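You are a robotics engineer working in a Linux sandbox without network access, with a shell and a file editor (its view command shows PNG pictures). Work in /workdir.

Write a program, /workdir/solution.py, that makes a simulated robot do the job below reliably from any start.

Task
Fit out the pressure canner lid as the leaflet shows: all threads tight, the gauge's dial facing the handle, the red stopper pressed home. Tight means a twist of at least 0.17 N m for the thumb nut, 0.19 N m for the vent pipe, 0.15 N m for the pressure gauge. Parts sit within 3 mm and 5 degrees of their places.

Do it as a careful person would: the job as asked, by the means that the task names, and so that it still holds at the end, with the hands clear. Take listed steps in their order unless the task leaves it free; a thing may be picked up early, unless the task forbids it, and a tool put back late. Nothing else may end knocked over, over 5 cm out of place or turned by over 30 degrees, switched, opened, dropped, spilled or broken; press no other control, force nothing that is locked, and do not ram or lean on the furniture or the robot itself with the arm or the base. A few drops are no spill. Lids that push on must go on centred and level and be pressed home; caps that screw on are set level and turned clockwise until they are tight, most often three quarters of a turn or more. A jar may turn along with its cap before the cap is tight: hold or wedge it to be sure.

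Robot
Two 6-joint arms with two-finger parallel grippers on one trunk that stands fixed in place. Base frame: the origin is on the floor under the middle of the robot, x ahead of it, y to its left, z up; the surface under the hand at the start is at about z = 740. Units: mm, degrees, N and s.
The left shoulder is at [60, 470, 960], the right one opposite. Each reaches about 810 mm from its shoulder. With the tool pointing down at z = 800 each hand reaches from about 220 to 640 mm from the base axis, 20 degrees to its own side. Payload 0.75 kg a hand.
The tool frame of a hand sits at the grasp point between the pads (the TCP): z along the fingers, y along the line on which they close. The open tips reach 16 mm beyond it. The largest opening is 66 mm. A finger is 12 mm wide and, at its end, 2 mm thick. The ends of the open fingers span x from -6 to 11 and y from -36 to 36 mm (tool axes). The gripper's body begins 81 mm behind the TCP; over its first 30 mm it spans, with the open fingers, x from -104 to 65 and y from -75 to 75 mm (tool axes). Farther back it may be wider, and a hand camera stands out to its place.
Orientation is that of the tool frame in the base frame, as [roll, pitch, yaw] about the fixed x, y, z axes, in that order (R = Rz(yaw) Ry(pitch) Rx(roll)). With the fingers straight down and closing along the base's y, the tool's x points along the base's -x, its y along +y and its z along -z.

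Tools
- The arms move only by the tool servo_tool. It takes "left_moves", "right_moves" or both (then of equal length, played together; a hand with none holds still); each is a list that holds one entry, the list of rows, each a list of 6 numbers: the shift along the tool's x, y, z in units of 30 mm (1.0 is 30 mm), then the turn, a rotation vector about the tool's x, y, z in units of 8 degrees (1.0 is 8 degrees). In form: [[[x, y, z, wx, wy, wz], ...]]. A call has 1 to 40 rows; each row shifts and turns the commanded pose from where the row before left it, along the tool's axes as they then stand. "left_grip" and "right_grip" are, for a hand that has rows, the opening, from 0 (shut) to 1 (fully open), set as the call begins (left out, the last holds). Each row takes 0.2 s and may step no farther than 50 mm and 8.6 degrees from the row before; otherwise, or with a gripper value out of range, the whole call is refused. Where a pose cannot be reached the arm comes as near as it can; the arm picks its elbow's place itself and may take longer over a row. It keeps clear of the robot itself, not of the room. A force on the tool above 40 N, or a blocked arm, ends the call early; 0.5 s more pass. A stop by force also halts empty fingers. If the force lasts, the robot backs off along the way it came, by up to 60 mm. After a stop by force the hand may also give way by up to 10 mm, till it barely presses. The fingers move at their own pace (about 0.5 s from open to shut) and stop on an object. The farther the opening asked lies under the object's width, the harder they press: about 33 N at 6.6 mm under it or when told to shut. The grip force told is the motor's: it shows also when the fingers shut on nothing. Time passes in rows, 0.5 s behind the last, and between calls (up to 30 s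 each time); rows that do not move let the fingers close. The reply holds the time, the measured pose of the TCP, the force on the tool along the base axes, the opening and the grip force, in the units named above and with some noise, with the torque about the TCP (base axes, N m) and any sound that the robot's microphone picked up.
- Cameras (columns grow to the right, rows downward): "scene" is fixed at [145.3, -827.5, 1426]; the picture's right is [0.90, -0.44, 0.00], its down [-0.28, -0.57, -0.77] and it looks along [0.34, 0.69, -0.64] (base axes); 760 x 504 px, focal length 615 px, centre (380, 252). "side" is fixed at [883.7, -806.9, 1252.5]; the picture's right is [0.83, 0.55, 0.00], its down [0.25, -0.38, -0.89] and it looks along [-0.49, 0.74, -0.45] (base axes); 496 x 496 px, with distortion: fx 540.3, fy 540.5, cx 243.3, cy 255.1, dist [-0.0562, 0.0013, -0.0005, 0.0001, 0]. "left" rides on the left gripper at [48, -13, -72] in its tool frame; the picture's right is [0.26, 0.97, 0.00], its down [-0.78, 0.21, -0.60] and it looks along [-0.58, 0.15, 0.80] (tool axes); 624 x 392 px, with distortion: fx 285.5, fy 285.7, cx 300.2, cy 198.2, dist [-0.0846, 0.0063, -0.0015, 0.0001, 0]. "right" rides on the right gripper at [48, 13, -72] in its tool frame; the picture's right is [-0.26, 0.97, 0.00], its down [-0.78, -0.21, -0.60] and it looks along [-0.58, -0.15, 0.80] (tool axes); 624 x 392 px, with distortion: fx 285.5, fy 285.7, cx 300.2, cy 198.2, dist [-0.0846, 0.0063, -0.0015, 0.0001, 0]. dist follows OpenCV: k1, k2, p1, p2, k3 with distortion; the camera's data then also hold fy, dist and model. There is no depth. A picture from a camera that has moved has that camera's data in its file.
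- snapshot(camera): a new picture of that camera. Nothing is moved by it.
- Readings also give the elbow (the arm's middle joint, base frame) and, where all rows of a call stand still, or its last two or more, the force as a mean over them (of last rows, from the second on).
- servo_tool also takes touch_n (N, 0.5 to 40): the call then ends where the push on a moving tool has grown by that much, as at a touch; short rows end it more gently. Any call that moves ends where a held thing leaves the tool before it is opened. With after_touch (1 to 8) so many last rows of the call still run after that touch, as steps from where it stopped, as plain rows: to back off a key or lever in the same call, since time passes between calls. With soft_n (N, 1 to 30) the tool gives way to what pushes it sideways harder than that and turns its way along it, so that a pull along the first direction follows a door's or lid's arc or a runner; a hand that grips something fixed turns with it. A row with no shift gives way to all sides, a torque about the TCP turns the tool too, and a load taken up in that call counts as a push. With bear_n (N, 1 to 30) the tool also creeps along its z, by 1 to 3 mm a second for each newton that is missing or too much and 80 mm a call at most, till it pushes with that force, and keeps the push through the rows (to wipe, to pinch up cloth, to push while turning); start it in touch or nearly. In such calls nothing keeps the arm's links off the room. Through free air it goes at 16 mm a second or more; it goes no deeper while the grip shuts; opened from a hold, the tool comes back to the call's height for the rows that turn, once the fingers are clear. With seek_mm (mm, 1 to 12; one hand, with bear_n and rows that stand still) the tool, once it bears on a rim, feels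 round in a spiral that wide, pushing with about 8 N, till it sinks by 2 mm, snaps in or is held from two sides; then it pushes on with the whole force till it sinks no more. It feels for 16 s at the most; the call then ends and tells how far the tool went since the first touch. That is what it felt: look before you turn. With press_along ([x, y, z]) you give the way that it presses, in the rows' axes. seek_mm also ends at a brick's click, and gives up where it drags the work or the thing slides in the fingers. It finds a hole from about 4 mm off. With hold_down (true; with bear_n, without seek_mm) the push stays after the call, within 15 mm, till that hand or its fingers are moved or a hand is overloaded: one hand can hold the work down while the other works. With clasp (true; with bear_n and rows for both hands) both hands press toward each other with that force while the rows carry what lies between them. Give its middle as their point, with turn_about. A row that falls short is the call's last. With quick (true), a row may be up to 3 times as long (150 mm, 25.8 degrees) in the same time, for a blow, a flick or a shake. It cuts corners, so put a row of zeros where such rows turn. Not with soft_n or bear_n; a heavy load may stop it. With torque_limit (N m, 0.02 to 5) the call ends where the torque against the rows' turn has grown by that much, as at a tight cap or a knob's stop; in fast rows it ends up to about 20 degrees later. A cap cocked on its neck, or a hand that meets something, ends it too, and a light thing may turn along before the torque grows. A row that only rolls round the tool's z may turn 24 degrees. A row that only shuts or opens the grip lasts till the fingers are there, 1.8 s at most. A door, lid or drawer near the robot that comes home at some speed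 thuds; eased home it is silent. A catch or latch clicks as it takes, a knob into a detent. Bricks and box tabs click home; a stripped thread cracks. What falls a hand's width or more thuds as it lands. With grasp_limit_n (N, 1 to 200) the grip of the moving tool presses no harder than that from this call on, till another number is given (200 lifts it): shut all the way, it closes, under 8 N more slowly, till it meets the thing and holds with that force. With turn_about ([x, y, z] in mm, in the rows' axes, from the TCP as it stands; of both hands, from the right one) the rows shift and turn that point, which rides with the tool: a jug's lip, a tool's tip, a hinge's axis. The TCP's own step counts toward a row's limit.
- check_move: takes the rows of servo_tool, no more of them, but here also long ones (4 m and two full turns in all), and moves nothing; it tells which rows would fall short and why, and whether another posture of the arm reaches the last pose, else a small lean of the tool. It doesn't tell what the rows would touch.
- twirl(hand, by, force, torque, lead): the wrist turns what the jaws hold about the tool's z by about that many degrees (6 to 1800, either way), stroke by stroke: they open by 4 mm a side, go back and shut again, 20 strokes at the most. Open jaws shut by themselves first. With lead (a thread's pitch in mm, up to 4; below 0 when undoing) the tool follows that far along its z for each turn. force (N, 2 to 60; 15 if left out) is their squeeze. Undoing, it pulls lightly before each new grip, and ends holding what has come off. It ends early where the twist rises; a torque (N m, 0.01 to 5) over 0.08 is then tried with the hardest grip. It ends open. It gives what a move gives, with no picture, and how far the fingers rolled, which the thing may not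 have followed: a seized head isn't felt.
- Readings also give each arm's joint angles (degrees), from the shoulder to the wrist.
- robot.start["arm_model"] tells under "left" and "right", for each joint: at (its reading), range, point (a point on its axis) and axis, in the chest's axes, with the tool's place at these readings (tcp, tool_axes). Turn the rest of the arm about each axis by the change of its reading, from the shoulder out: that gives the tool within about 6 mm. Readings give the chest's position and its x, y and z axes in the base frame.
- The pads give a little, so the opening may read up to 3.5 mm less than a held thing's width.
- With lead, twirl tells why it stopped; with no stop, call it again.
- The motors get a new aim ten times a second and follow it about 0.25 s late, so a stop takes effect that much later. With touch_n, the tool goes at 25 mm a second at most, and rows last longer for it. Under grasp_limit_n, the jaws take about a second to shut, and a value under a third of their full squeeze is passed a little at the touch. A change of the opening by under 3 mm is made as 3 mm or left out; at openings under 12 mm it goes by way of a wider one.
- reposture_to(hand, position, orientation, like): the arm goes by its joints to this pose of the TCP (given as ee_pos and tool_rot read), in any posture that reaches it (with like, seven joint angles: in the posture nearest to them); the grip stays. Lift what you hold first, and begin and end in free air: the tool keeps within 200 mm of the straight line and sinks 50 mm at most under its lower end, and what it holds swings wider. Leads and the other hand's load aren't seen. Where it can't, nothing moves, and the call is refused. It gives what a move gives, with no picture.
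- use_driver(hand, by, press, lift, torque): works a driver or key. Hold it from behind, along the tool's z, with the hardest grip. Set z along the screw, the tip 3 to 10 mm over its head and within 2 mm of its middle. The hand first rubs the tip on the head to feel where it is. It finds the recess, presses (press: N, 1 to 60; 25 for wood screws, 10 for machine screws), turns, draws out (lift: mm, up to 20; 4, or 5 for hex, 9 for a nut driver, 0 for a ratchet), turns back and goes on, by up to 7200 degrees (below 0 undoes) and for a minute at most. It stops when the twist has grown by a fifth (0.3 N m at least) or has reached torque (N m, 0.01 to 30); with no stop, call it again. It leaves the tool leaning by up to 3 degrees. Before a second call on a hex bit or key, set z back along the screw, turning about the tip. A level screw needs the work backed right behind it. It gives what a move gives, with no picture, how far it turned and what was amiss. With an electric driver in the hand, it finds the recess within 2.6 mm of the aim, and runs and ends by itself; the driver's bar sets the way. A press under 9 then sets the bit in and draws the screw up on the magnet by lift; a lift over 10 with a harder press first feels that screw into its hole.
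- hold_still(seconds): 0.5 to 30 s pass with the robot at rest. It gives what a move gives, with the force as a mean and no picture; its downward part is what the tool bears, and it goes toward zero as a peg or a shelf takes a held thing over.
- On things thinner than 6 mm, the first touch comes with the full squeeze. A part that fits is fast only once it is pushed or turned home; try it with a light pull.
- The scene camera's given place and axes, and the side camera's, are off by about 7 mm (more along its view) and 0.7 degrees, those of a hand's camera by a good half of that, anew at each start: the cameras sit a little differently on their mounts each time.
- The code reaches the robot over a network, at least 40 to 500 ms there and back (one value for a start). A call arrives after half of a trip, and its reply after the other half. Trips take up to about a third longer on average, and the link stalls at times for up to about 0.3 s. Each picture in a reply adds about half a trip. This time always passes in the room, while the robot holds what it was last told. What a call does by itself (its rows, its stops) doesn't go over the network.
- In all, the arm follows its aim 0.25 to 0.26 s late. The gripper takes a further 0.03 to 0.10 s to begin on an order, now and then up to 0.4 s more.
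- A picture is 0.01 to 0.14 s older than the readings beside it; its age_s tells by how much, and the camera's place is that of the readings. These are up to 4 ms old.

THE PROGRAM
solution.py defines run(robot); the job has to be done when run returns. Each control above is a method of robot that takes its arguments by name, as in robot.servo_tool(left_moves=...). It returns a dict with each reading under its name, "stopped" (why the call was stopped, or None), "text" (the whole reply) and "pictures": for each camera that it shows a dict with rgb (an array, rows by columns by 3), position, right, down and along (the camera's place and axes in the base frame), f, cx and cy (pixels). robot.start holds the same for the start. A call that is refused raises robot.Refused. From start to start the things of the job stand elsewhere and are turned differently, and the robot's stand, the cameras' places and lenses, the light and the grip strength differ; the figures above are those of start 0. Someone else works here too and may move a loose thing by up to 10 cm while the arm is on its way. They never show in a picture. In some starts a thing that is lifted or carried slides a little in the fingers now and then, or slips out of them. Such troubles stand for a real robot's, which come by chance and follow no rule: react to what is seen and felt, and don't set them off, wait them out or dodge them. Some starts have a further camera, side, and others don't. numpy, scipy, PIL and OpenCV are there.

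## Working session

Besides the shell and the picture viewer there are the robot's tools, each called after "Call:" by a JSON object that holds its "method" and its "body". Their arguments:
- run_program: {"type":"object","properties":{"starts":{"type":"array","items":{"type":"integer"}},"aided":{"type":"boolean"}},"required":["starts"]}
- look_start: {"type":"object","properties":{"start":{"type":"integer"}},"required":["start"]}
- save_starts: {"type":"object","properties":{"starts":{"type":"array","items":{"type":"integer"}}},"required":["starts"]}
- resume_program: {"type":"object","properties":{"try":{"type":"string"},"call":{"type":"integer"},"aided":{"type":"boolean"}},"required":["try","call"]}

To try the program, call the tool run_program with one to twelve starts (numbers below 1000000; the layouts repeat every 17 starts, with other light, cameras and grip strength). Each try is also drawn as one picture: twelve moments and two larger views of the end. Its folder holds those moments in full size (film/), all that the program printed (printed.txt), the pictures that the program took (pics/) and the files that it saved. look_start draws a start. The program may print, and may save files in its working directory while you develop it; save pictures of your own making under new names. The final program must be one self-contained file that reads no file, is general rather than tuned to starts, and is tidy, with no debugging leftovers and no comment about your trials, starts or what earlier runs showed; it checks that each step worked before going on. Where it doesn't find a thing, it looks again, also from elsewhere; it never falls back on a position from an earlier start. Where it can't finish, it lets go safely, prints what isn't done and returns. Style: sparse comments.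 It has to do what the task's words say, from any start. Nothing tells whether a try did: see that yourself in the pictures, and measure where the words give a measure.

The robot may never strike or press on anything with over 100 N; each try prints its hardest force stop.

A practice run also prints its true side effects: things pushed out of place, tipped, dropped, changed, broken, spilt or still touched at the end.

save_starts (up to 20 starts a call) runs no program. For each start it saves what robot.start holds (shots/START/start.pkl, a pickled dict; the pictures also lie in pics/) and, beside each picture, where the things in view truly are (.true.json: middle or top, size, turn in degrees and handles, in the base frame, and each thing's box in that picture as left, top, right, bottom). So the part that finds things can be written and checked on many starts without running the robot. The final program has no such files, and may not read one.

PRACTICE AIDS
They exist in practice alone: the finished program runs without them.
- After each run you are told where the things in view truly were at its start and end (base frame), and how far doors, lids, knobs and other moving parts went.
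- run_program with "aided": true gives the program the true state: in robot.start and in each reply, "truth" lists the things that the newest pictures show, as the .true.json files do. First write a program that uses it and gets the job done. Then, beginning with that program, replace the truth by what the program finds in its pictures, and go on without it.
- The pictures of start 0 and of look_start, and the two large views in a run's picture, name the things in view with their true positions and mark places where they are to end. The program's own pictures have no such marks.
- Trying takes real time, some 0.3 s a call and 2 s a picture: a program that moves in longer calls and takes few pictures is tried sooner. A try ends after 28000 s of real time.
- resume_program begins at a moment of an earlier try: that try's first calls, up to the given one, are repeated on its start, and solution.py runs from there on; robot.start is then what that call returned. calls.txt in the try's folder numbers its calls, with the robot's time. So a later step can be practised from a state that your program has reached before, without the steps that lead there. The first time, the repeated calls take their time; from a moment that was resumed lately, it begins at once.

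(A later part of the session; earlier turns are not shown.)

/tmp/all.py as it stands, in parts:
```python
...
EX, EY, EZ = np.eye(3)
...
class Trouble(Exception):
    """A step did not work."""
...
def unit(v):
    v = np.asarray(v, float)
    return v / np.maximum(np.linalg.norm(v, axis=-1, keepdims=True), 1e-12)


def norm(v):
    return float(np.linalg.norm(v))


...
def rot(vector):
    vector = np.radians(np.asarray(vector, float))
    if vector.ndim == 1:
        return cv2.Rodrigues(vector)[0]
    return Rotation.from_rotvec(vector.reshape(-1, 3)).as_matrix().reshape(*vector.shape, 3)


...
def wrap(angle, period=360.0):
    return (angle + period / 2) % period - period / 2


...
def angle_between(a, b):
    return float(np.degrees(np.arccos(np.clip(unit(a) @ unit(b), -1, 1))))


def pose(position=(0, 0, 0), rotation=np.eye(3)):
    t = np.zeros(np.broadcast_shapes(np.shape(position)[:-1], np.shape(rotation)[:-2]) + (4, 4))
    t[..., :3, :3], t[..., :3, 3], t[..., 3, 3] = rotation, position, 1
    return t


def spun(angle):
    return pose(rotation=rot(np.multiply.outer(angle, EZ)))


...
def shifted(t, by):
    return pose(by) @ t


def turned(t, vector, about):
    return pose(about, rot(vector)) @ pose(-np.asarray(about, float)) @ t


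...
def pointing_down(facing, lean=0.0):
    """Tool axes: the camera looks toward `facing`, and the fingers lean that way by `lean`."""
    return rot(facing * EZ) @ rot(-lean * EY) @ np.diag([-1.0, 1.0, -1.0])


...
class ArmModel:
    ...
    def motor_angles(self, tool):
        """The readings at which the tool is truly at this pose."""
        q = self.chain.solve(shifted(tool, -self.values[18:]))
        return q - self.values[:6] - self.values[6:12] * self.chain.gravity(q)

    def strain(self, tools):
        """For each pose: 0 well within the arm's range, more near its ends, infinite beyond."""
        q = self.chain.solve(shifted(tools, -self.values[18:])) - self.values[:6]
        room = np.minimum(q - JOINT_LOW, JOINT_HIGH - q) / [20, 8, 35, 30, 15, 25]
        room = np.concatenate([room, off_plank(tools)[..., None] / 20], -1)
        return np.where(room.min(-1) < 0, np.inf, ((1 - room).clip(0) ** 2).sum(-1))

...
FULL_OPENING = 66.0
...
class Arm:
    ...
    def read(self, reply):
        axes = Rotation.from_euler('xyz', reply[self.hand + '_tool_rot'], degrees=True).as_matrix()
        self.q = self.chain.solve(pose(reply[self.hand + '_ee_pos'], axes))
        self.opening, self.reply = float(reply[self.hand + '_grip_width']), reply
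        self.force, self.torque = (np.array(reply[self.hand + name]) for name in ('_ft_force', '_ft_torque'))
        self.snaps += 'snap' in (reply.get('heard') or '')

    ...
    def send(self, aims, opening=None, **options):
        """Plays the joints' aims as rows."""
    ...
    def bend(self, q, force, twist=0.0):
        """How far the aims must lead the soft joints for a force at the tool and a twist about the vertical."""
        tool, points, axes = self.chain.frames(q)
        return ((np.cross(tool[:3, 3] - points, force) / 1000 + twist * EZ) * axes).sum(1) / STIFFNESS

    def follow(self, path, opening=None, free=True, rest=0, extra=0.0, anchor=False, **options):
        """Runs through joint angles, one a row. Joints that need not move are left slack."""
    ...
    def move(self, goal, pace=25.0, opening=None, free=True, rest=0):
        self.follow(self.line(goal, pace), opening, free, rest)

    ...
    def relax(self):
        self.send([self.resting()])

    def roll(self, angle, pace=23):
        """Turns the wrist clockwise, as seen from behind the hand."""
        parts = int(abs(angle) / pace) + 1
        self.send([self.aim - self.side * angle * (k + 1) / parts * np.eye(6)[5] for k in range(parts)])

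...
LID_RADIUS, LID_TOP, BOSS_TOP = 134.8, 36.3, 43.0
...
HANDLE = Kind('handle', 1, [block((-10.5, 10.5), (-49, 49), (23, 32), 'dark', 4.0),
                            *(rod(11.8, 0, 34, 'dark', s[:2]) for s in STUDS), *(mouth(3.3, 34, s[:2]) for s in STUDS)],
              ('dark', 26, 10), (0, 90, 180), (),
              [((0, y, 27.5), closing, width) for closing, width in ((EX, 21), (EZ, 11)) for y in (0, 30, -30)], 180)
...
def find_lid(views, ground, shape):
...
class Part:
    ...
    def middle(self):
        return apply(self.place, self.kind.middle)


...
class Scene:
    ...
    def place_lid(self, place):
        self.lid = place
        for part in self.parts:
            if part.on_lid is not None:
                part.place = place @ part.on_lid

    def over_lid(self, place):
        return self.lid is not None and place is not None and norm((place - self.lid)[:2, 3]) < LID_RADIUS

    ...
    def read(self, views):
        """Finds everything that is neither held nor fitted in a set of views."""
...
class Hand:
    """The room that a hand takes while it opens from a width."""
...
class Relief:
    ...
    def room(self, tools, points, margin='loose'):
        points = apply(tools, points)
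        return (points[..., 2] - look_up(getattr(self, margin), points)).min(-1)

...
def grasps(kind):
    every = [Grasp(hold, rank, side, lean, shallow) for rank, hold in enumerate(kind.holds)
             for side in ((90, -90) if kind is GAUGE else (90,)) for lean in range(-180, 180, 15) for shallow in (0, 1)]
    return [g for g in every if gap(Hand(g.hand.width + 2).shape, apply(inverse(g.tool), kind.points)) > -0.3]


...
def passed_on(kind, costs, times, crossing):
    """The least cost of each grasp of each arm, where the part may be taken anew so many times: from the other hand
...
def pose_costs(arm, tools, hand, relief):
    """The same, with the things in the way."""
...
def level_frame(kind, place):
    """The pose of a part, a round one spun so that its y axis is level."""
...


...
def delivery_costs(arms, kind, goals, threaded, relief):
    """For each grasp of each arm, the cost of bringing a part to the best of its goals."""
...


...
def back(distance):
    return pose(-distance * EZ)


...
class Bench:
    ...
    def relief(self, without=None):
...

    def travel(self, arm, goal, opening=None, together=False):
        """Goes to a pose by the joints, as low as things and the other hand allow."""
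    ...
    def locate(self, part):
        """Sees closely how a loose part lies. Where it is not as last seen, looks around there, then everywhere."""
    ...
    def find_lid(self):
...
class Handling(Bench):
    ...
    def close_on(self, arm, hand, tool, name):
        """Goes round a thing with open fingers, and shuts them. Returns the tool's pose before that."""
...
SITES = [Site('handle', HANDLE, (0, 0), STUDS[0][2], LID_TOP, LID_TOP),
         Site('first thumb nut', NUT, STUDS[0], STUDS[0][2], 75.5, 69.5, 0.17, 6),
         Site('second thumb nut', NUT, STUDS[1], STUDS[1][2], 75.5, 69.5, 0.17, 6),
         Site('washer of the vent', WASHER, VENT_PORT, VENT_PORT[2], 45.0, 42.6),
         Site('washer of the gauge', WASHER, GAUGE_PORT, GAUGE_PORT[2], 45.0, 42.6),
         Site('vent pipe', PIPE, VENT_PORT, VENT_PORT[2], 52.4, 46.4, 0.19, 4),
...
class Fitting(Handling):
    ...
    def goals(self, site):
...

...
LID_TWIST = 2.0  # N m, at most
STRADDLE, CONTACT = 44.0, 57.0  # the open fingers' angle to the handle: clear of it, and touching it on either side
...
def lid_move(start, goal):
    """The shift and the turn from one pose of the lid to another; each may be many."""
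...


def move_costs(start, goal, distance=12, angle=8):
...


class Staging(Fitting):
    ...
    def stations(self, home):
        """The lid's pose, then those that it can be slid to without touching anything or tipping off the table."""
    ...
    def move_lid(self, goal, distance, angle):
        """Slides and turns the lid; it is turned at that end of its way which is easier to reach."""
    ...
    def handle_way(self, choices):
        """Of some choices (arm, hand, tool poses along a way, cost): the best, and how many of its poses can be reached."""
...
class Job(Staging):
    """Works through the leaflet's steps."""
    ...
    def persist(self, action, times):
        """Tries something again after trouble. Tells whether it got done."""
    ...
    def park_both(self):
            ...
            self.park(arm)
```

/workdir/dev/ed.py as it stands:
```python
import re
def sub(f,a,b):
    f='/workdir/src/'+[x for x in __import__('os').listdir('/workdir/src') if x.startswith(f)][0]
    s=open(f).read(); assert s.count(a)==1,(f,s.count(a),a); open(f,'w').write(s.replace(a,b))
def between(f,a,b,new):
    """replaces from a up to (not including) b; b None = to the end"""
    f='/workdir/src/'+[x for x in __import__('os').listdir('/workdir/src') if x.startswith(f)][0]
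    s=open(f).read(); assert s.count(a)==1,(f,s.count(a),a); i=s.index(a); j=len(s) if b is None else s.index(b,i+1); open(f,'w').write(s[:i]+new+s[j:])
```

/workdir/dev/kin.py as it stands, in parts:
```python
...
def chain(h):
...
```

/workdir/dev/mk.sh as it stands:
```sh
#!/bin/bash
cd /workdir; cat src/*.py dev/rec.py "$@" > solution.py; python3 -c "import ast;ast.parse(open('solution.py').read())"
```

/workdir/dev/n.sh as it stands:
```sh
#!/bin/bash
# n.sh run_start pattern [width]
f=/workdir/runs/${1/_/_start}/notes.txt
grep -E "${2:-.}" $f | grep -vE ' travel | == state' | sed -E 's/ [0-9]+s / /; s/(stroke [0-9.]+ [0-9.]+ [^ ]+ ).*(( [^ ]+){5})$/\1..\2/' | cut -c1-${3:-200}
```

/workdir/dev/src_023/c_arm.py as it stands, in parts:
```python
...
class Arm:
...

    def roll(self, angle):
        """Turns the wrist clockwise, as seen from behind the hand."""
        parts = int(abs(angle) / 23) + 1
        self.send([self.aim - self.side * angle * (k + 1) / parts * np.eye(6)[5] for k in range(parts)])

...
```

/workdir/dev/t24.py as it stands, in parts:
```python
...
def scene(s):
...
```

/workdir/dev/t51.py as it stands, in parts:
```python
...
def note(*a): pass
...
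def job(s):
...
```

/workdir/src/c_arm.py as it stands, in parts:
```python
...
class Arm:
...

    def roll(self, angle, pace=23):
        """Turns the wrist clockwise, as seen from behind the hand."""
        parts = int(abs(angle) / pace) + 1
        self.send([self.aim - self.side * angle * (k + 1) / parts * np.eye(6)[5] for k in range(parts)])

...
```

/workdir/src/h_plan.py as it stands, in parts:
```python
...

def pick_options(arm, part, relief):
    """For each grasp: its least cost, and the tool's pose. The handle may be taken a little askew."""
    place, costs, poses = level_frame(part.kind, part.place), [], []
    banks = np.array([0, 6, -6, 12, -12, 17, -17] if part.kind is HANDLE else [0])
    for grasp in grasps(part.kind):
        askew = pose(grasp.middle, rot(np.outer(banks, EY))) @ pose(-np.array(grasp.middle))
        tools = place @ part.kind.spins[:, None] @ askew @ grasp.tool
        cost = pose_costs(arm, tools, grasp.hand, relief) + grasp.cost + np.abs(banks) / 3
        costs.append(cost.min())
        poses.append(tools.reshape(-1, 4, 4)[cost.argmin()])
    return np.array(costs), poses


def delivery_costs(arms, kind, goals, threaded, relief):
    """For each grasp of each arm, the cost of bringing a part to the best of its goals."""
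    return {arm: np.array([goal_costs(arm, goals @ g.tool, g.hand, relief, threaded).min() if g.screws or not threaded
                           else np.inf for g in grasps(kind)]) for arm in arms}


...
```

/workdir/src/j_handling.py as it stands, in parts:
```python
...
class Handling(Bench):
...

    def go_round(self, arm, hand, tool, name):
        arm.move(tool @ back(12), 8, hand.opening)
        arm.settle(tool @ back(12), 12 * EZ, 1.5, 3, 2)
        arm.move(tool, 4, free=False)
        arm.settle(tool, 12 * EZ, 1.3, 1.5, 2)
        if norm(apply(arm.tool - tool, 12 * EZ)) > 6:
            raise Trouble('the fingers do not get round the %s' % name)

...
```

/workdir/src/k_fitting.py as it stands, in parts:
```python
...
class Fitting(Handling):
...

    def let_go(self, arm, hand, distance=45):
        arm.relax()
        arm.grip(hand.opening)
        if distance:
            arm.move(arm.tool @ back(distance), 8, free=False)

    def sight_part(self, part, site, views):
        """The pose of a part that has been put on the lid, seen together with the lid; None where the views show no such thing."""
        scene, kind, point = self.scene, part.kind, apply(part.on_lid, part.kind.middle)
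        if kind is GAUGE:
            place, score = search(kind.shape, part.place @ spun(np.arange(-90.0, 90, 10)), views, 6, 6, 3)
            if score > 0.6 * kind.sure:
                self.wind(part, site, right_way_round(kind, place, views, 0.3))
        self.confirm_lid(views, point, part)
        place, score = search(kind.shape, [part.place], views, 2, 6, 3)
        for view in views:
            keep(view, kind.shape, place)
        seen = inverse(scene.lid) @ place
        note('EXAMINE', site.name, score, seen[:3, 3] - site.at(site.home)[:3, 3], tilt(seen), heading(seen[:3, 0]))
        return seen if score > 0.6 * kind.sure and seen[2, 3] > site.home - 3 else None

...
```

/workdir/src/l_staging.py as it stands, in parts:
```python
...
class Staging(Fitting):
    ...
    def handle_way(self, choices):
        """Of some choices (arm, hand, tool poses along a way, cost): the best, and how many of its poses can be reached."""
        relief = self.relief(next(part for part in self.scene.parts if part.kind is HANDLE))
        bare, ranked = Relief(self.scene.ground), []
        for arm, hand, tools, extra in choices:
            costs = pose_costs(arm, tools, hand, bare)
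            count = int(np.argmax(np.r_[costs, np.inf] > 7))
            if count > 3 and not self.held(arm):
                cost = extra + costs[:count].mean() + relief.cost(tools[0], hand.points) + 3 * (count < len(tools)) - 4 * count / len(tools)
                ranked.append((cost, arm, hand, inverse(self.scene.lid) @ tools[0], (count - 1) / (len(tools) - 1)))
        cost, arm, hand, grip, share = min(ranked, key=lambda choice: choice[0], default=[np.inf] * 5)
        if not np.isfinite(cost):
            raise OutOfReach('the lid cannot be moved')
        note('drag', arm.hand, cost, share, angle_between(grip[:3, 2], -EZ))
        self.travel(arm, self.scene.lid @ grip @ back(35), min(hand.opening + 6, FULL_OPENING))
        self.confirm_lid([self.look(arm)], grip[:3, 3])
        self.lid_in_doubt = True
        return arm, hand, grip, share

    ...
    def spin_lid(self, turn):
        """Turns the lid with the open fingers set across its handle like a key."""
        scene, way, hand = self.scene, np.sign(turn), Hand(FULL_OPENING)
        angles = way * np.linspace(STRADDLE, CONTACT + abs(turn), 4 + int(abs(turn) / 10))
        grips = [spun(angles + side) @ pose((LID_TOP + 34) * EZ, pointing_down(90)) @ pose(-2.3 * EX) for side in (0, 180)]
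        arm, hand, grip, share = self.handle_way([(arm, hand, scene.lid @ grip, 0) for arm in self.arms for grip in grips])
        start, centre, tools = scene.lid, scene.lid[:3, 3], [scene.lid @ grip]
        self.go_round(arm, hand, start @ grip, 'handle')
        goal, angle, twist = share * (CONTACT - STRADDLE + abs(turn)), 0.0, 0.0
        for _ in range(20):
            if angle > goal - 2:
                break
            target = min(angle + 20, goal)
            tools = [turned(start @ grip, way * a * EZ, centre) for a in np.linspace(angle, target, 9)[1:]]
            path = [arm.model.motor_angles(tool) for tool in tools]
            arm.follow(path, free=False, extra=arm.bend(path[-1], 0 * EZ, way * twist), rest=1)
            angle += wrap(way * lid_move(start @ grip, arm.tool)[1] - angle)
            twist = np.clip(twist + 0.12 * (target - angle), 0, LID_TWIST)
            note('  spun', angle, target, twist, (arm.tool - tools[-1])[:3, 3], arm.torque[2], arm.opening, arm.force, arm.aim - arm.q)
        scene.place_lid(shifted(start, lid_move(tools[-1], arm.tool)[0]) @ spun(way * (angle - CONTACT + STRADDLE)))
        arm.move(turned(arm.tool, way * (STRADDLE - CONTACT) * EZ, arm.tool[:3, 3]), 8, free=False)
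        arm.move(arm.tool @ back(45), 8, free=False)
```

```bash
cd /workdir && cat > /tmp/p.py <<'E'
exec(open('/workdir/dev/ed.py').read())
between('h_','def pick_options(','def delivery_costs','''def pick_options(arm, part, relief, banks=(0, 6, -6, 12, -12, 17, -17)):
    """For each grasp: its least cost, and the tool's pose. The handle may be taken askew, by one of the banks."""
    place, costs, poses = level_frame(part.kind, part.place), [], []
    banks = np.array(banks if part.kind is HANDLE else [0])
    for grasp in grasps(part.kind):
        askew = pose(grasp.middle, rot(np.outer(banks, EY))) @ pose(-np.array(grasp.middle))
        tools = place @ part.kind.spins[:, None] @ askew @ grasp.tool
        cost = pose_costs(arm, tools, grasp.hand, relief) + grasp.cost + np.abs(banks) / 3
        costs.append(cost.min())
        poses.append(tools.reshape(-1, 4, 4)[cost.argmin()])
    return np.array(costs), poses


''')
sub('j_',"""        if not np.isfinite(cost):
            raise Trouble('no grasp gets the %s to its place' % kind.name)
""","""        if not np.isfinite(cost):
            self.draw_near(part, relief)
            raise Trouble('no grasp gets the %s to its place' % kind.name)
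""")
sub('j_',"""    def go_round(self""","""    def draw_near(self, part, relief):
        \"\"\"Pinches a part that lies too far out, however askew, and draws it toward the arm.\"\"\"
        arm = min(self.arms, key=lambda a: norm(a.chain.shoulder - part.middle))
        costs, tools = pick_options(arm, part, relief, range(-48, 49, 8))
        if not np.isfinite(costs.min()) or self.scene.over_lid(part.place):
            return
        tool, hand, way = tools[costs.argmin()], Hand(30), unit((arm.chain.shoulder - part.middle) * [1, 1, 0])
        free = relief.room(shifted(part.place, np.outer(range(25, 81, 5), way)), part.kind.points, 'tight') > -5
        way *= 20 + 5 * np.argmin(np.r_[free, False])
        note('draw near', costs.min(), way, angle_between(tool[:3, 2], -EZ))
        self.travel(arm, tool @ back(30), hand.opening)
        self.go_round(arm, hand, tool, part.kind.name)
        arm.grip(0)
        arm.move(shifted(tool, way + 2 * EZ), 8, free=False)
        part.place = shifted(part.place, way)
        self.let_go(arm, hand)

    def let_go(self, arm, hand, distance=45):
        arm.relax()
        arm.grip(hand.opening)
        if distance:
            arm.move(arm.tool @ back(distance), 8, free=False)

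    def go_round(self""")
between('k_','    def let_go(','    def sight_part','')
between('l_',"        start, centre, tools = scene.lid",None,'''        start, centre = scene.lid, scene.lid[:3, 3]
        self.go_round(arm, hand, start @ grip, 'handle')
        goal, angle, twist = share * (CONTACT - STRADDLE + abs(turn)), 0.0, 0.0
        for _ in range(40):
            if angle > goal - 2:
                break
            target = min(angle + (16 if twist > 0.8 else 6), goal)
            path = [arm.model.motor_angles(turned(start @ grip, way * a * EZ, centre)) for a in np.arange(target, angle, -2)[::-1]]
            with contextlib.suppress(Stopped):
                arm.follow(path, free=False, extra=arm.bend(path[-1], 0 * EZ, way * twist), rest=1)
            angle += wrap(way * lid_move(start @ grip, arm.tool)[1] - angle)
            twist = np.clip(twist + 0.1 * (target - angle), 0, LID_TWIST)
            note('  spun', angle, target, twist, (arm.tool - turned(start @ grip, way * angle * EZ, centre))[:3, 3], arm.torque[2], arm.opening, arm.force, arm.aim - arm.q)
        scene.place_lid(start @ spun(way * max(angle - CONTACT + STRADDLE, 0)))
        arm.move(scene.lid @ grip, 8, free=False)
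        arm.move(scene.lid @ grip @ back(45), 8, free=False)
''')
sub('c_',"""    def roll(self, angle, pace=23):""","""    def roll(self, angle):""")
sub('c_',"int(abs(angle) / pace) + 1\n        self.send([self.aim - self.side","int(abs(angle) / 23) + 1\n        self.send([self.aim - self.side")
E
python3 /tmp/p.py; cat > dev/e17.py <<'E'
def experiment(r):
    b=Job(r); b.persist(b.survey,2); h=b.scene.parts[0]; arm=b.arms[0]; S=b.scene
    def far():
        global pick_options
        b.locate(h); po=pick_options
        pick_options=lambda a,p,rel,banks: po(a,p,rel,(40,-40))
        try: b.draw_near(h,b.relief(h))
        finally: pick_options=po
    def topple():
        b.locate(h); rel=b.relief(h); c,T=pick_options(arm,h,rel,(0,))
        c=c+[9*(abs(g.middle[1])>0) for g in grasps(HANDLE)]
        g,t=grasps(HANDLE)[c.argmin()],T[c.argmin()]
        b.travel(arm,t@back(30),40); b.close_on(arm,g.hand,t,'handle')
        ts=np.array([shifted(turned(t,s*52*h.place[:3,1],h.place[:3,3]),12*EZ) for s in (1,-1)])
        arm.move(shifted(t,14*EZ),5); arm.move(ts[arm.model.strain(ts).clip(max=99).argmin()],8); arm.grip(66); arm.move(arm.tool@back(50),8)
    b.persist(far if h.place[0,3]>600 else topple,1)
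    b.persist(b.step,5)
    if not b.done: return
    home=b.home; lids=b.stations(home); target=pose(home[:3,3]+[-100,0,0],home[:3,:3]); goal=lids[move_costs(lids,target,0,0).argmin()]
    b.persist(lambda:b.move_lid(goal@spun(120.),12,8),2); note('GOT',*lid_move(S.lid,goal@spun(120.)))
    def loaded(load,wiggle):
        way=-1; hand=Hand(FULL_OPENING); angles=way*np.linspace(STRADDLE,CONTACT+60,8)
        grips=[spun(angles+side)@pose((LID_TOP+34)*EZ,pointing_down(90))@pose(-2.3*EX) for side in (0,180)]
        arm,hand,grip,share=b.handle_way([(a,hand,S.lid@g,0) for a in b.arms for g in grips])
        start,centre=S.lid,S.lid[:3,3]; b.go_round(arm,hand,start@grip,'handle'); grip=shifted(grip,-19*EZ); arm.move(start@grip,4,free=False)
        angle,twist=0.,0.
        for k in range(22):
            if angle>55: break
            target=angle+6; f=-load*EZ+wiggle*(-1)**k*(twist>0.9)*(start@spun(way*(angle-13)))[:3,0]
            path=[arm.model.motor_angles(turned(start@grip,way*a*EZ,centre)) for a in np.arange(target,angle,-2)[::-1]]
            with contextlib.suppress(Stopped): arm.follow(path,free=False,extra=arm.bend(path[-1],f,way*twist),rest=1)
            angle+=wrap(way*lid_move(start@grip,arm.tool)[1]-angle); twist=np.clip(twist+0.08*(target-angle),0,2.8)
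            note('  load',load,wiggle,angle,target,twist,(arm.tool-turned(start@grip,way*angle*EZ,centre))[:3,3],arm.torque[2],arm.opening,arm.force,arm.aim-arm.q)
        S.place_lid(start@spun(way*max(angle-13,0))); arm.move(S.lid@grip,8,free=False); arm.move(S.lid@grip@back(65),8,free=False); b.find_lid()
    b.persist(lambda:loaded(7,0),1); b.persist(lambda:loaded(7,7),1)
    b.persist(b.return_lid,2); note('GOT',*lid_move(S.lid,home)); b.park_both()
E
dev/mk.sh dev/e17.py && python3 dev/lint.py; cat > dev/t52.py <<'E'
exec(open('/workdir/dev/t51.py').read().split("if __name__")[0])
b=job(3); h=b.scene.parts[0]; h.place=pose([744.9,242.7,751.75],rot(278*EZ)@rot(90*EY))
for hd in (8,45,98):
    h.place=pose([744.9,242.7,751.75],rot((hd+270)*EZ)@rot(90*EY)); h.place[:3,3]+=[743,260,751.7]-h.middle
    rel=b.relief(h); opt={a:pick_options(a,h,rel) for a in b.arms}
    on=passed_on(HANDLE,delivery_costs(b.arms,HANDLE,b.goals(SITES[0]),False,rel),3,np.inf)
    print(hd,[(opt[a][0].min(),(opt[a][0]+on[a]).min()) for a in b.arms],pick_options(b.arms[0],h,rel,range(-48,49,8))[0].min(),len(grasps(HANDLE)))
E
time python3 dev/t52.py
```

```text
unused globals ['run']
unused methods ['work', 'on_level']
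unread attrs {'wide', 'lastreply'}
unknown attrs {'SPREAD'}
unused in edge_misses {'outward'}
unused in stash {'robots', 'replies'}
unused in run {'REC'}
unused in experiment {'share'}
unused in pick {'views'}
unused in regrip {'scene'}
unused in loaded {'share'}
long lines 34
8 [(np.float64(8.339739303169058), np.float64(17.106157144793457)), (np.float64(inf), np.float64(inf))] 8.82945744921458 192
45 [(np.float64(inf), np.float64(inf)), (np.float64(inf), np.float64(inf))] 18.011253958215185 192
98 [(np.float64(inf), np.float64(inf)), (np.float64(inf), np.float64(inf))] 18.844020991117734 192
real	0m30.852s
user	0m30.352s
sys	0m0.070s
```

Call:
{"method": "run_program", "body": {"starts": [2,5,8,12], "aided": true}}

```text
start 2: the program ran to its end; ended at 588 s after 330 calls; force stops 0; side effects: none; picture: runs/025_start2/film.png
truly, at the start (base frame, mm): canner lid middle [450.0, -7.0, 780.0], turned -90.0 degrees; bridge handle middle [562.0, 345.0, 767.0], turned -120.0 degrees; sealing washer middle [425.0, 310.0, 759.0], turned -90.0 degrees; sealing washer middle [425.0, 250.0, 759.0], turned -90.0 degrees; pressure regulator middle [433.0, -389.0, 773.0], turned -94.0 degrees; weight ring middle [308.0, -299.0, 755.0], turned 176.0 degrees; weight ring middle [497.0, -291.0, 755.0], turned 12.0 degrees; thumb nut middle [294.0, 193.0, 753.0], turned 161.0 degrees; thumb nut middle [346.0, 401.0, 753.0], turned -68.0 degrees; vent pipe middle [490.0, 231.0, 759.0], turned 25.0 degrees; pressure gauge middle [345.0, -231.0, 761.0], turned 60.0 degrees; safety stopper middle [415.0, 176.0, 759.0], turned -97.0 degrees; canner parts board middle [455.0, -280.0, 749.0], turned -90.0 degrees; canner parts board middle [455.0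, 280.0, 751.0], turned -90.0 degrees; canner lid leaflet middle [723.0, 26.0, 873.0], turned -89.0 degrees
truly, at the end (base frame, mm): canner lid middle [449.0, -6.0, 780.0], turned -89.0 degrees; bridge handle middle [450.0, -7.0, 793.0], turned -89.0 degrees; sealing washer middle [425.0, 310.0, 759.0], turned -90.0 degrees; sealing washer middle [425.0, 250.0, 759.0], turned -90.0 degrees; pressure regulator middle [433.0, -389.0, 773.0], turned -94.0 degrees; weight ring middle [308.0, -299.0, 755.0], turned 176.0 degrees; weight ring middle [497.0, -291.0, 755.0], turned 12.0 degrees; thumb nut middle [294.0, 193.0, 753.0], turned 161.0 degrees; thumb nut middle [346.0, 401.0, 753.0], turned -68.0 degrees; vent pipe middle [491.0, 230.0, 759.0], turned -8.0 degrees; pressure gauge middle [345.0, -231.0, 761.0], turned 60.0 degrees; safety stopper middle [415.0, 176.0, 759.0], turned -97.0 degrees; canner parts board middle [455.0, -280.0, 749.0], turned -90.0 degrees; canner parts board middle [455.0, 280.0, 751.0], turned -90.0 degrees
Setback: a pose is beyond the reach of the left arm
calls 330 clock 588 real 851 cpu 103

start 5: the program ran to its end; ended at 557 s after 329 calls; force stops 0; side effects: none; picture: runs/025_start5/film.png
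truly, at the start (base frame, mm): canner lid middle [458.0, -47.0, 780.0], turned -172.0 degrees; bridge handle middle [642.0, 274.0, 757.0], turned -108.0 degrees; sealing washer middle [404.0, 285.0, 759.0], turned -83.0 degrees; sealing washer middle [411.0, 226.0, 759.0], turned -83.0 degrees; pressure regulator middle [312.0, -295.0, 773.0], turned -163.0 degrees; weight ring middle [453.0, -402.0, 755.0], turned 133.0 degrees; weight ring middle [393.0, -289.0, 755.0], turned 1.0 degrees; thumb nut middle [465.0, 345.0, 758.0], turned 120.0 degrees; thumb nut middle [299.0, 208.0, 758.0], turned -113.0 degrees; vent pipe middle [296.0, 330.0, 759.0], turned 99.0 degrees; pressure gauge middle [330.0, -385.0, 761.0], turned 173.0 degrees; safety stopper middle [330.0, 165.0, 759.0], turned -23.0 degrees; canner parts board middle [451.0, -335.0, 749.0], turned -93.0 degrees; canner parts board middle [438.0, 259.0, 751.0], turned -83.0 degrees; canner lid leaflet middle [730.0, -87.0, 873.0], turned -91.0 degrees
truly, at the end (base frame, mm): canner lid middle [453.0, -45.0, 780.0], turned -166.0 degrees; bridge handle middle [454.0, -45.0, 793.0], turned 14.0 degrees; sealing washer middle [404.0, 285.0, 759.0], turned -83.0 degrees; sealing washer middle [411.0, 226.0, 759.0], turned -83.0 degrees; pressure regulator middle [312.0, -295.0, 773.0], turned -163.0 degrees; weight ring middle [453.0, -402.0, 755.0], turned 133.0 degrees; weight ring middle [393.0, -289.0, 755.0], turned 1.0 degrees; thumb nut middle [465.0, 345.0, 758.0], turned 120.0 degrees; thumb nut middle [299.0, 208.0, 758.0], turned -113.0 degrees; vent pipe middle [295.0, 330.0, 759.0], turned 132.0 degrees; pressure gauge middle [330.0, -385.0, 761.0], turned 173.0 degrees; safety stopper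 middle [330.0, 165.0, 759.0], turned -23.0 degrees; canner parts board middle [451.0, -335.0, 749.0], turned -93.0 degrees; canner parts board middle [438.0, 259.0, 751.0], turned -83.0 degrees
calls 329 clock 557 real 848 cpu 105

start 8: the program ran to its end; ended at 713 s after 328 calls; force stops 0; side effects: none; picture: runs/025_start8/film.png
truly, at the start (base frame, mm): canner lid middle [522.0, -8.0, 780.0], turned -89.0 degrees; bridge handle middle [619.0, 283.0, 767.0], turned -76.0 degrees; sealing washer middle [480.0, 298.0, 759.0], turned -92.0 degrees; sealing washer middle [477.0, 238.0, 759.0], turned -92.0 degrees; pressure regulator middle [643.0, -306.0, 773.0], turned -55.0 degrees; weight ring middle [411.0, -282.0, 755.0], turned 87.0 degrees; weight ring middle [403.0, -363.0, 755.0], turned -177.0 degrees; thumb nut middle [345.0, 263.0, 753.0], turned -136.0 degrees; thumb nut middle [474.0, 361.0, 758.0], turned 73.0 degrees; vent pipe middle [408.0, 329.0, 759.0], turned -168.0 degrees; pressure gauge middle [495.0, -317.0, 761.0], turned 154.0 degrees; safety stopper middle [452.0, 183.0, 759.0], turned -175.0 degrees; canner parts board middle [506.0, -282.0, 749.0], turned -91.0 degrees; canner parts board middle [509.0, 266.0, 751.0], turned -92.0 degrees; canner lid leaflet middle [778.0, 27.0, 873.0], turned -89.0 degrees
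truly, at the end (base frame, mm): canner lid middle [519.0, -6.0, 780.0], turned -88.0 degrees; bridge handle middle [520.0, -5.0, 793.0], turned -88.0 degrees; sealing washer middle [480.0, 298.0, 759.0], turned -92.0 degrees; sealing washer middle [477.0, 238.0, 759.0], turned -92.0 degrees; pressure regulator middle [643.0, -306.0, 773.0], turned -55.0 degrees; weight ring middle [411.0, -282.0, 755.0], turned 87.0 degrees; weight ring middle [403.0, -363.0, 755.0], turned -177.0 degrees; thumb nut middle [346.0, 263.0, 753.0], turned -136.0 degrees; thumb nut middle [474.0, 361.0, 758.0], turned 73.0 degrees; vent pipe middle [407.0, 330.0, 759.0], turned 159.0 degrees; pressure gauge middle [495.0, -317.0, 761.0], turned 154.0 degrees; safety stopper middle [452.0, 183.0, 759.0], turned -175.0 degrees; canner parts board middle [506.0, -282.0, 749.0], turned -91.0 degrees; canner parts board middle [509.0, 266.0, 751.0], turned -92.0 degrees
calls 328 clock 712 real 928 cpu 94

start 12: the program ran to its end; ended at 619 s after 344 calls; force stops 0; side effects: none; picture: runs/025_start12/film.png
truly, at the start (base frame, mm): canner lid middle [451.0, -3.0, 780.0], turned -91.0 degrees; bridge handle middle [576.0, 344.0, 767.0], turned 136.0 degrees; sealing washer middle [427.0, 320.0, 759.0], turned -92.0 degrees; sealing washer middle [425.0, 260.0, 759.0], turned -92.0 degrees; pressure regulator middle [308.0, -312.0, 773.0], turned 177.0 degrees; weight ring middle [592.0, -272.0, 755.0], turned 96.0 degrees; weight ring middle [582.0, -384.0, 755.0], turned -92.0 degrees; thumb nut middle [430.0, 195.0, 758.0], turned 134.0 degrees; thumb nut middle [273.0, 337.0, 748.0], turned 98.0 degrees; vent pipe middle [355.0, 209.0, 759.0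], turned -161.0 degrees; pressure gauge middle [477.0, -360.0, 761.0], turned -26.0 degrees; safety stopper middle [480.0, 275.0, 759.0], turned 110.0 degrees; canner parts board middle [456.0, 289.0, 751.0], turned -92.0 degrees; canner parts board middle [455.0, -280.0, 749.0], turned -90.0 degrees; canner lid leaflet middle [728.0, 12.0, 873.0], turned -90.0 degrees
truly, at the end (base frame, mm): canner lid middle [450.0, -1.0, 780.0], turned -90.0 degrees; bridge handle middle [451.0, -1.0, 793.0], turned 90.0 degrees; sealing washer middle [427.0, 320.0, 759.0], turned -92.0 degrees; sealing washer middle [425.0, 260.0, 759.0], turned -92.0 degrees; pressure regulator middle [308.0, -312.0, 773.0], turned 177.0 degrees; weight ring middle [592.0, -272.0, 755.0], turned 96.0 degrees; weight ring middle [582.0, -384.0, 755.0], turned -92.0 degrees; thumb nut middle [430.0, 195.0, 758.0], turned 134.0 degrees; thumb nut middle [273.0, 337.0, 748.0], turned 98.0 degrees; vent pipe middle [354.0, 210.0, 759.0], turned 165.0 degrees; pressure gauge middle [477.0, -360.0, 761.0], turned -26.0 degrees; safety stopper middle [480.0, 275.0, 759.0], turned 110.0 degrees; canner parts board middle [456.0, 289.0, 751.0], turned -92.0 degrees; canner parts board middle [455.0, -280.0, 749.0], turned -90.0 degrees
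calls 344 clock 619 real 896 cpu 133
```

```bash
cd /workdir; dev/n.sh 025_2 'GOT|drag|spun|load|TROUBLE|!!|hand over|pick|put|draw|locate|shut|hold' 120 | sed -E 's/\] ([-0-9.]+) [0-9.]+ \[[^]]*\] /] \1 /' | head -110
```

```text
#86 locate handle 1.29 1.28 [0.0 -0.3 0.3] 0.02 0.20 0.01
#93 shut [-0.1 1.3 -0.1] 21.10 21
#94 TROUBLE a pose is beyond the reach of the left arm
#106 locate handle 1.37 1.37 [0.4 0.3 0.6] 0.20 0.28 0.07
#106 pick handle left 0.80 (0, 30, 27.5) lean 14.75 15.00
#113 shut [0.7 0.4 -1.6] 21.10 21
#114 hold handle fresh 1.11 [-25.4 0.7 29.9] [0.1 0.4 0.1] [-2.4 -0.0 1.0] 21.10
#116 hold handle  1.25 [-25.3 0.1 29.9] [0.0 -0.2 -0.1] [2.1 0.1 -0.6] 21.10
#120 hold handle  1.32 [-25.3 -0.0 29.8] [0.0 -0.1 -0.1] [0.2 -0.0 0.0] 21.10
#135 hold handle  1.11 [-25.2 -0.2 29.9] [0.0 -0.1 -0.0] [0.2 0.3 0.0] 21.10
#150 drag right -3.74 1.00 15.00
#162 shut [-0.8 1.4 0.7] 21.10 21
#178 drag right -4.00 1.00 0.00
#184   spun 5.89 6.00 0.01 [-0.8 -0.4 -1.9] 0.01 [-0.0 -2.1 -0.3 -0.1 -0.1 -0.2]
#185   spun 12.06 11.89 0.00 [0.9 0.7 1.2] -0.02 [-0.0 -1.2 -0.5 -0.1 0.1 -0.0]
#186   spun 13.86 18.06 0.42 [-0.4 0.6 1.0] -0.65 [-0.1 -1.1 -0.1 -0.0 -0.0 -4.4]
#187   spun 13.95 19.86 1.01 [-0.3 0.7 1.0] -1.40 [0.4 -0.3 -0.2 -0.7 -0.2 -8.4]
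#188 !! stopped in row 9 (right hand): the arm was blocked (hand on something outside); the commanded pose is now the me
#188   spun 21.63 29.95 1.84 [2.0 0.5 1.0] 0.00 [0.0 0.0 0.0 0.0 0.0 0.0]
#189   spun 42.02 37.63 1.40 [2.2 2.6 9.5] -1.18 [1.3 0.4 -0.5 0.0 0.3 -8.0]
#190   spun 58.62 58.02 1.34 [2.8 3.0 8.6] -1.47 [1.2 0.3 -0.3 -0.0 0.3 -8.7]
#191 !! stopped in row 6 (right hand): the arm was blocked (hand on something outside); the commanded pose is now the me
#191   spun 63.94 74.62 2.00 [2.5 1.8 6.5] -0.02 [0.0 0.0 0.0 0.0 0.0 0.0]
#192   spun 84.60 79.94 1.53 [1.6 3.8 10.4] -1.36 [1.6 0.1 0.3 -0.5 -0.5 -8.5]
#193 !! stopped in row 4 (right hand): the arm was blocked (hand on something outside); the commanded pose is now the me
#193   spun 85.62 100.60 2.00 [1.6 3.3 8.2] -0.04 [0.0 0.0 0.0 0.0 0.0 0.0]
#194 !! stopped in row 6 (right hand): the arm was blocked (hand on something outside); the commanded pose is now the me
#194   spun 92.70 101.62 2.00 [0.1 2.3 8.4] 0.01 [0.0 0.0 0.0 0.0 0.0 0.0]
#195 !! stopped in row 5 (right hand): the arm was blocked (hand on something outside); the commanded pose is now the me
#195   spun 96.03 108.70 2.00 [1.0 3.7 8.3] -0.07 [0.0 0.0 0.0 0.0 0.0 0.0]
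#196 !! stopped in row 5 (right hand): the arm was blocked (hand on something outside); the commanded pose is now the me
#196   spun 99.91 112.03 2.00 [0.9 2.8 8.4] -0.02 [0.0 0.0 0.0 0.0 0.0 0.0]
#197 !! stopped in row 5 (right hand): the arm was blocked (hand on something outside); the commanded pose is now the me
#197   spun 104.10 115.91 2.00 [-0.1 2.8 8.7] -0.01 [0.0 0.0 0.0 0.0 0.0 0.0]
#198 !! stopped in row 5 (right hand): the arm was blocked (hand on something outside); the commanded pose is now the me
#198   spun 108.41 120.10 2.00 [0.0 3.3 9.0] -0.04 [0.0 0.0 0.0 0.0 0.0 0.0]
#199 !! stopped in row 5 (right hand): the arm was blocked (hand on something outside); the commanded pose is now the me
#199   spun 112.23 124.41 2.00 [1.0 4.2 8.6] -0.02 [0.0 0.0 0.0 0.0 0.0 0.0]
#200 !! stopped in row 5 (right hand): the arm was blocked (hand on something outside); the commanded pose is now the me
#200   spun 116.89 128.23 2.00 [-0.9 3.3 8.8] 0.08 [0.0 0.0 0.0 0.0 0.0 0.0]
#201 !! stopped in row 5 (right hand): the arm was blocked (hand on something outside); the commanded pose is now the me
#201   spun 120.68 132.89 2.00 [-0.5 2.8 8.8] -0.01 [0.0 0.0 0.0 0.0 0.0 0.0]
#202 !! stopped in row 5 (right hand): the arm was blocked (hand on something outside); the commanded pose is now the me
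#202   spun 125.08 134.64 2.00 [-0.5 3.2 9.0] -0.01 [0.0 0.0 0.0 0.0 0.0 0.0]
#203 !! stopped in row 5 (right hand): the arm was blocked (hand on something outside); the commanded pose is now the me
#203   spun 127.78 134.64 2.00 [-0.1 3.8 9.3] -0.01 [0.0 0.0 0.0 0.0 0.0 0.0]
#204 !! stopped in row 5 (right hand): the arm was blocked (hand on something outside); the commanded pose is now the me
#204   spun 132.79 134.64 2.00 [-0.2 3.3 8.4] 0.00 [0.0 0.0 0.0 0.0 0.0 0.0]
#212 GOT [-3.4 -4.0 0.0] 3.56
#212 drag right -3.98 1.00 0.00
#220   load 7 0 4.27 6.00 0.14 [-0.7 1.4 1.9] 0.18 [-0.2 0.6 0.1 -0.0 -0.3 1.6]
#221   load 7 0 5.47 10.27 0.52 [-0.6 1.2 2.1] 0.99 [-0.4 0.6 0.2 0.2 -0.3 5.6]
#222   load 7 0 9.46 11.47 0.68 [1.5 -0.9 1.9] 0.96 [-0.5 0.8 0.2 0.4 -0.2 5.6]
#223   load 7 0 9.96 15.46 1.12 [1.8 -1.3 1.9] 1.64 [-0.5 0.8 -0.5 0.4 -0.2 10.0]
#224 !! stopped in row 4 (right hand): the arm was blocked (hand on something outside); the commanded pose is now the me
#224   load 7 0 10.07 15.96 1.59 [1.2 -0.9 3.1] -0.07 [0.0 0.0 0.0 0.0 0.0 0.0]
#225 !! stopped in row 5 (right hand): the arm was blocked (hand on something outside); the commanded pose is now the me
#225   load 7 0 10.86 16.07 2.01 [1.1 -1.0 3.9] -0.05 [0.0 0.0 0.0 0.0 0.0 0.0]
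#226 !! stopped in row 6 (right hand): the arm was blocked (hand on something outside); the commanded pose is now the me
#226   load 7 0 15.08 16.86 2.15 [1.3 1.2 5.8] -0.07 [0.0 0.0 0.0 0.0 0.0 0.0]
#227 !! stopped in row 5 (right hand): the arm was blocked (hand on something outside); the commanded pose is now the me
#227   load 7 0 17.46 21.08 2.44 [0.7 1.2 6.5] -0.06 [0.0 0.0 0.0 0.0 0.0 0.0]
#228 !! stopped in row 5 (right hand): the arm was blocked (hand on something outside); the commanded pose is now the me
#228   load 7 0 20.55 23.46 2.68 [1.6 2.7 6.4] -0.01 [0.0 0.0 0.0 0.0 0.0 0.0]
#229 !! stopped in row 5 (right hand): the arm was blocked (hand on something outside); the commanded pose is now the me
#229   load 7 0 24.53 26.55 2.80 [1.3 2.7 6.5] -0.02 [0.0 0.0 0.0 0.0 0.0 0.0]
#230 !! stopped in row 5 (right hand): the arm was blocked (hand on something outside); the commanded pose is now the me
#230   load 7 0 27.52 30.53 2.80 [1.4 3.0 6.4] -0.07 [0.0 0.0 0.0 0.0 0.0 0.0]
#231 !! stopped in row 5 (right hand): the arm was blocked (hand on something outside); the commanded pose is now the me
#231   load 7 0 32.10 33.52 2.80 [1.2 3.1 6.6] -0.04 [0.0 0.0 0.0 0.0 0.0 0.0]
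#232 !! stopped in row 5 (right hand): the arm was blocked (hand on something outside); the commanded pose is now the me
#232   load 7 0 35.28 38.10 2.80 [1.2 4.1 6.6] 0.07 [0.0 0.0 0.0 0.0 0.0 0.0]
#233 !! stopped in row 5 (right hand): the arm was blocked (hand on something outside); the commanded pose is now the me
#233   load 7 0 38.48 41.28 2.80 [0.7 2.9 6.6] 0.06 [0.0 0.0 0.0 0.0 0.0 0.0]
#234 !! stopped in row 5 (right hand): the arm was blocked (hand on something outside); the commanded pose is now the me
#234   load 7 0 43.07 44.48 2.80 [1.6 2.7 6.5] -0.01 [0.0 0.0 0.0 0.0 0.0 0.0]
#235 !! stopped in row 5 (right hand): the arm was blocked (hand on something outside); the commanded pose is now the me
#235   load 7 0 46.97 49.07 2.80 [1.7 2.2 6.5] -0.01 [0.0 0.0 0.0 0.0 0.0 0.0]
#236 !! stopped in row 5 (right hand): the arm was blocked (hand on something outside); the commanded pose is now the me
#236   load 7 0 50.37 52.97 2.80 [1.6 2.5 6.6] 0.00 [0.0 0.0 0.0 0.0 0.0 0.0]
#237 !! stopped in row 5 (right hand): the arm was blocked (hand on something outside); the commanded pose is now the me
#237   load 7 0 53.76 56.37 2.80 [1.6 2.7 7.0] 0.00 [0.0 0.0 0.0 0.0 0.0 0.0]
#238 !! stopped in row 5 (right hand): the arm was blocked (hand on something outside); the commanded pose is now the me
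#238   load 7 0 56.26 59.76 2.80 [1.4 2.8 6.7] 0.04 [0.0 0.0 0.0 0.0 0.0 0.0]
#246 drag right -3.94 1.00 0.00
#254   load 7 7 4.33 6.00 0.13 [2.2 -1.0 2.1] 0.24 [0.1 0.5 0.2 -0.0 -0.2 1.7]
#255   load 7 7 8.13 10.33 0.31 [2.3 -0.6 2.1] 0.56 [-0.0 0.5 -0.0 0.4 -0.2 3.0]
#256   load 7 7 8.64 14.13 0.75 [2.2 -0.9 2.3] 1.11 [-0.3 0.4 0.2 0.7 -0.4 7.2]
#257   load 7 7 8.82 14.64 1.21 [2.2 -1.0 2.2] 1.80 [-0.8 0.6 0.2 1.3 -0.3 10.2]
#258   load 7 7 13.80 14.82 1.30 [1.9 6.4 3.2] 1.74 [0.8 0.4 -0.5 1.3 -0.7 9.7]
#259   load 7 7 16.67 19.80 1.55 [0.4 -1.5 2.8] 1.87 [-2.6 0.6 1.1 -0.1 0.9 10.6]
#260   load 7 7 22.98 22.67 1.52 [2.0 8.6 3.4] 1.79 [-0.4 -0.2 -0.4 0.7 -0.2 10.1]
#261   load 7 7 27.77 28.98 1.62 [-0.9 -1.7 3.4] 1.87 [-1.8 0.7 1.0 0.3 0.7 10.6]
#262 !! stopped in row 4 (right hand): the arm was blocked (hand on something outside); the commanded pose is now the me
#262   load 7 7 31.16 33.77 1.83 [2.1 5.3 3.1] 0.08 [0.0 0.0 0.0 0.0 0.0 0.0]
#263   load 7 7 39.00 37.16 1.68 [-2.4 -3.9 4.4] 1.78 [-0.9 1.0 0.8 0.4 0.3 10.2]
#264   load 7 7 48.15 45.00 1.43 [6.2 5.9 4.3] 1.18 [-2.6 0.5 -0.6 -0.6 -0.3 7.6]
#265   load 7 7 56.05 54.15 1.28 [-0.9 -3.2 4.6] 1.46 [1.5 0.9 0.6 0.7 0.4 8.7]
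#279 drag left -3.95 1.00 0.00
#287   spun 5.89 6.00 0.01 [-0.1 0.4 -1.1] 0.07 [-0.1 -2.1 -0.4 -0.1 0.2 -0.3]
#288   spun 11.80 11.89 0.02 [-0.3 0.7 -0.1] -0.01 [-0.1 -0.3 -0.9 0.0 0.2 -0.3]
#289   spun 13.91 17.80 0.41 [-0.5 0.6 -0.6] 0.62 [0.0 -0.6 -0.5 -0.3 -0.4 -4.0]
#290   spun 15.10 19.91 0.89 [-0.6 0.9 -0.4] 1.25 [0.4 -2.0 -0.4 -0.6 -0.2 -7.4]
#291 !! stopped in row 9 (left hand): the arm was blocked (hand on something outside); the commanded pose is now the mea
#291   spun 24.40 31.10 1.56 [0.0 -0.3 -0.4] -0.04 [0.0 0.0 0.0 0.0 0.0 0.0]
#292   spun 38.80 36.78 1.36 [0.7 -2.0 4.9] 1.32 [1.2 -0.0 -0.5 -0.4 -0.1 -8.1]
#300 drag right -3.74 1.00 15.00
#312 shut [-0.8 1.7 -0.5] 21.10 21
#328 GOT [0.1 -1.1 0.0] -0.23
```

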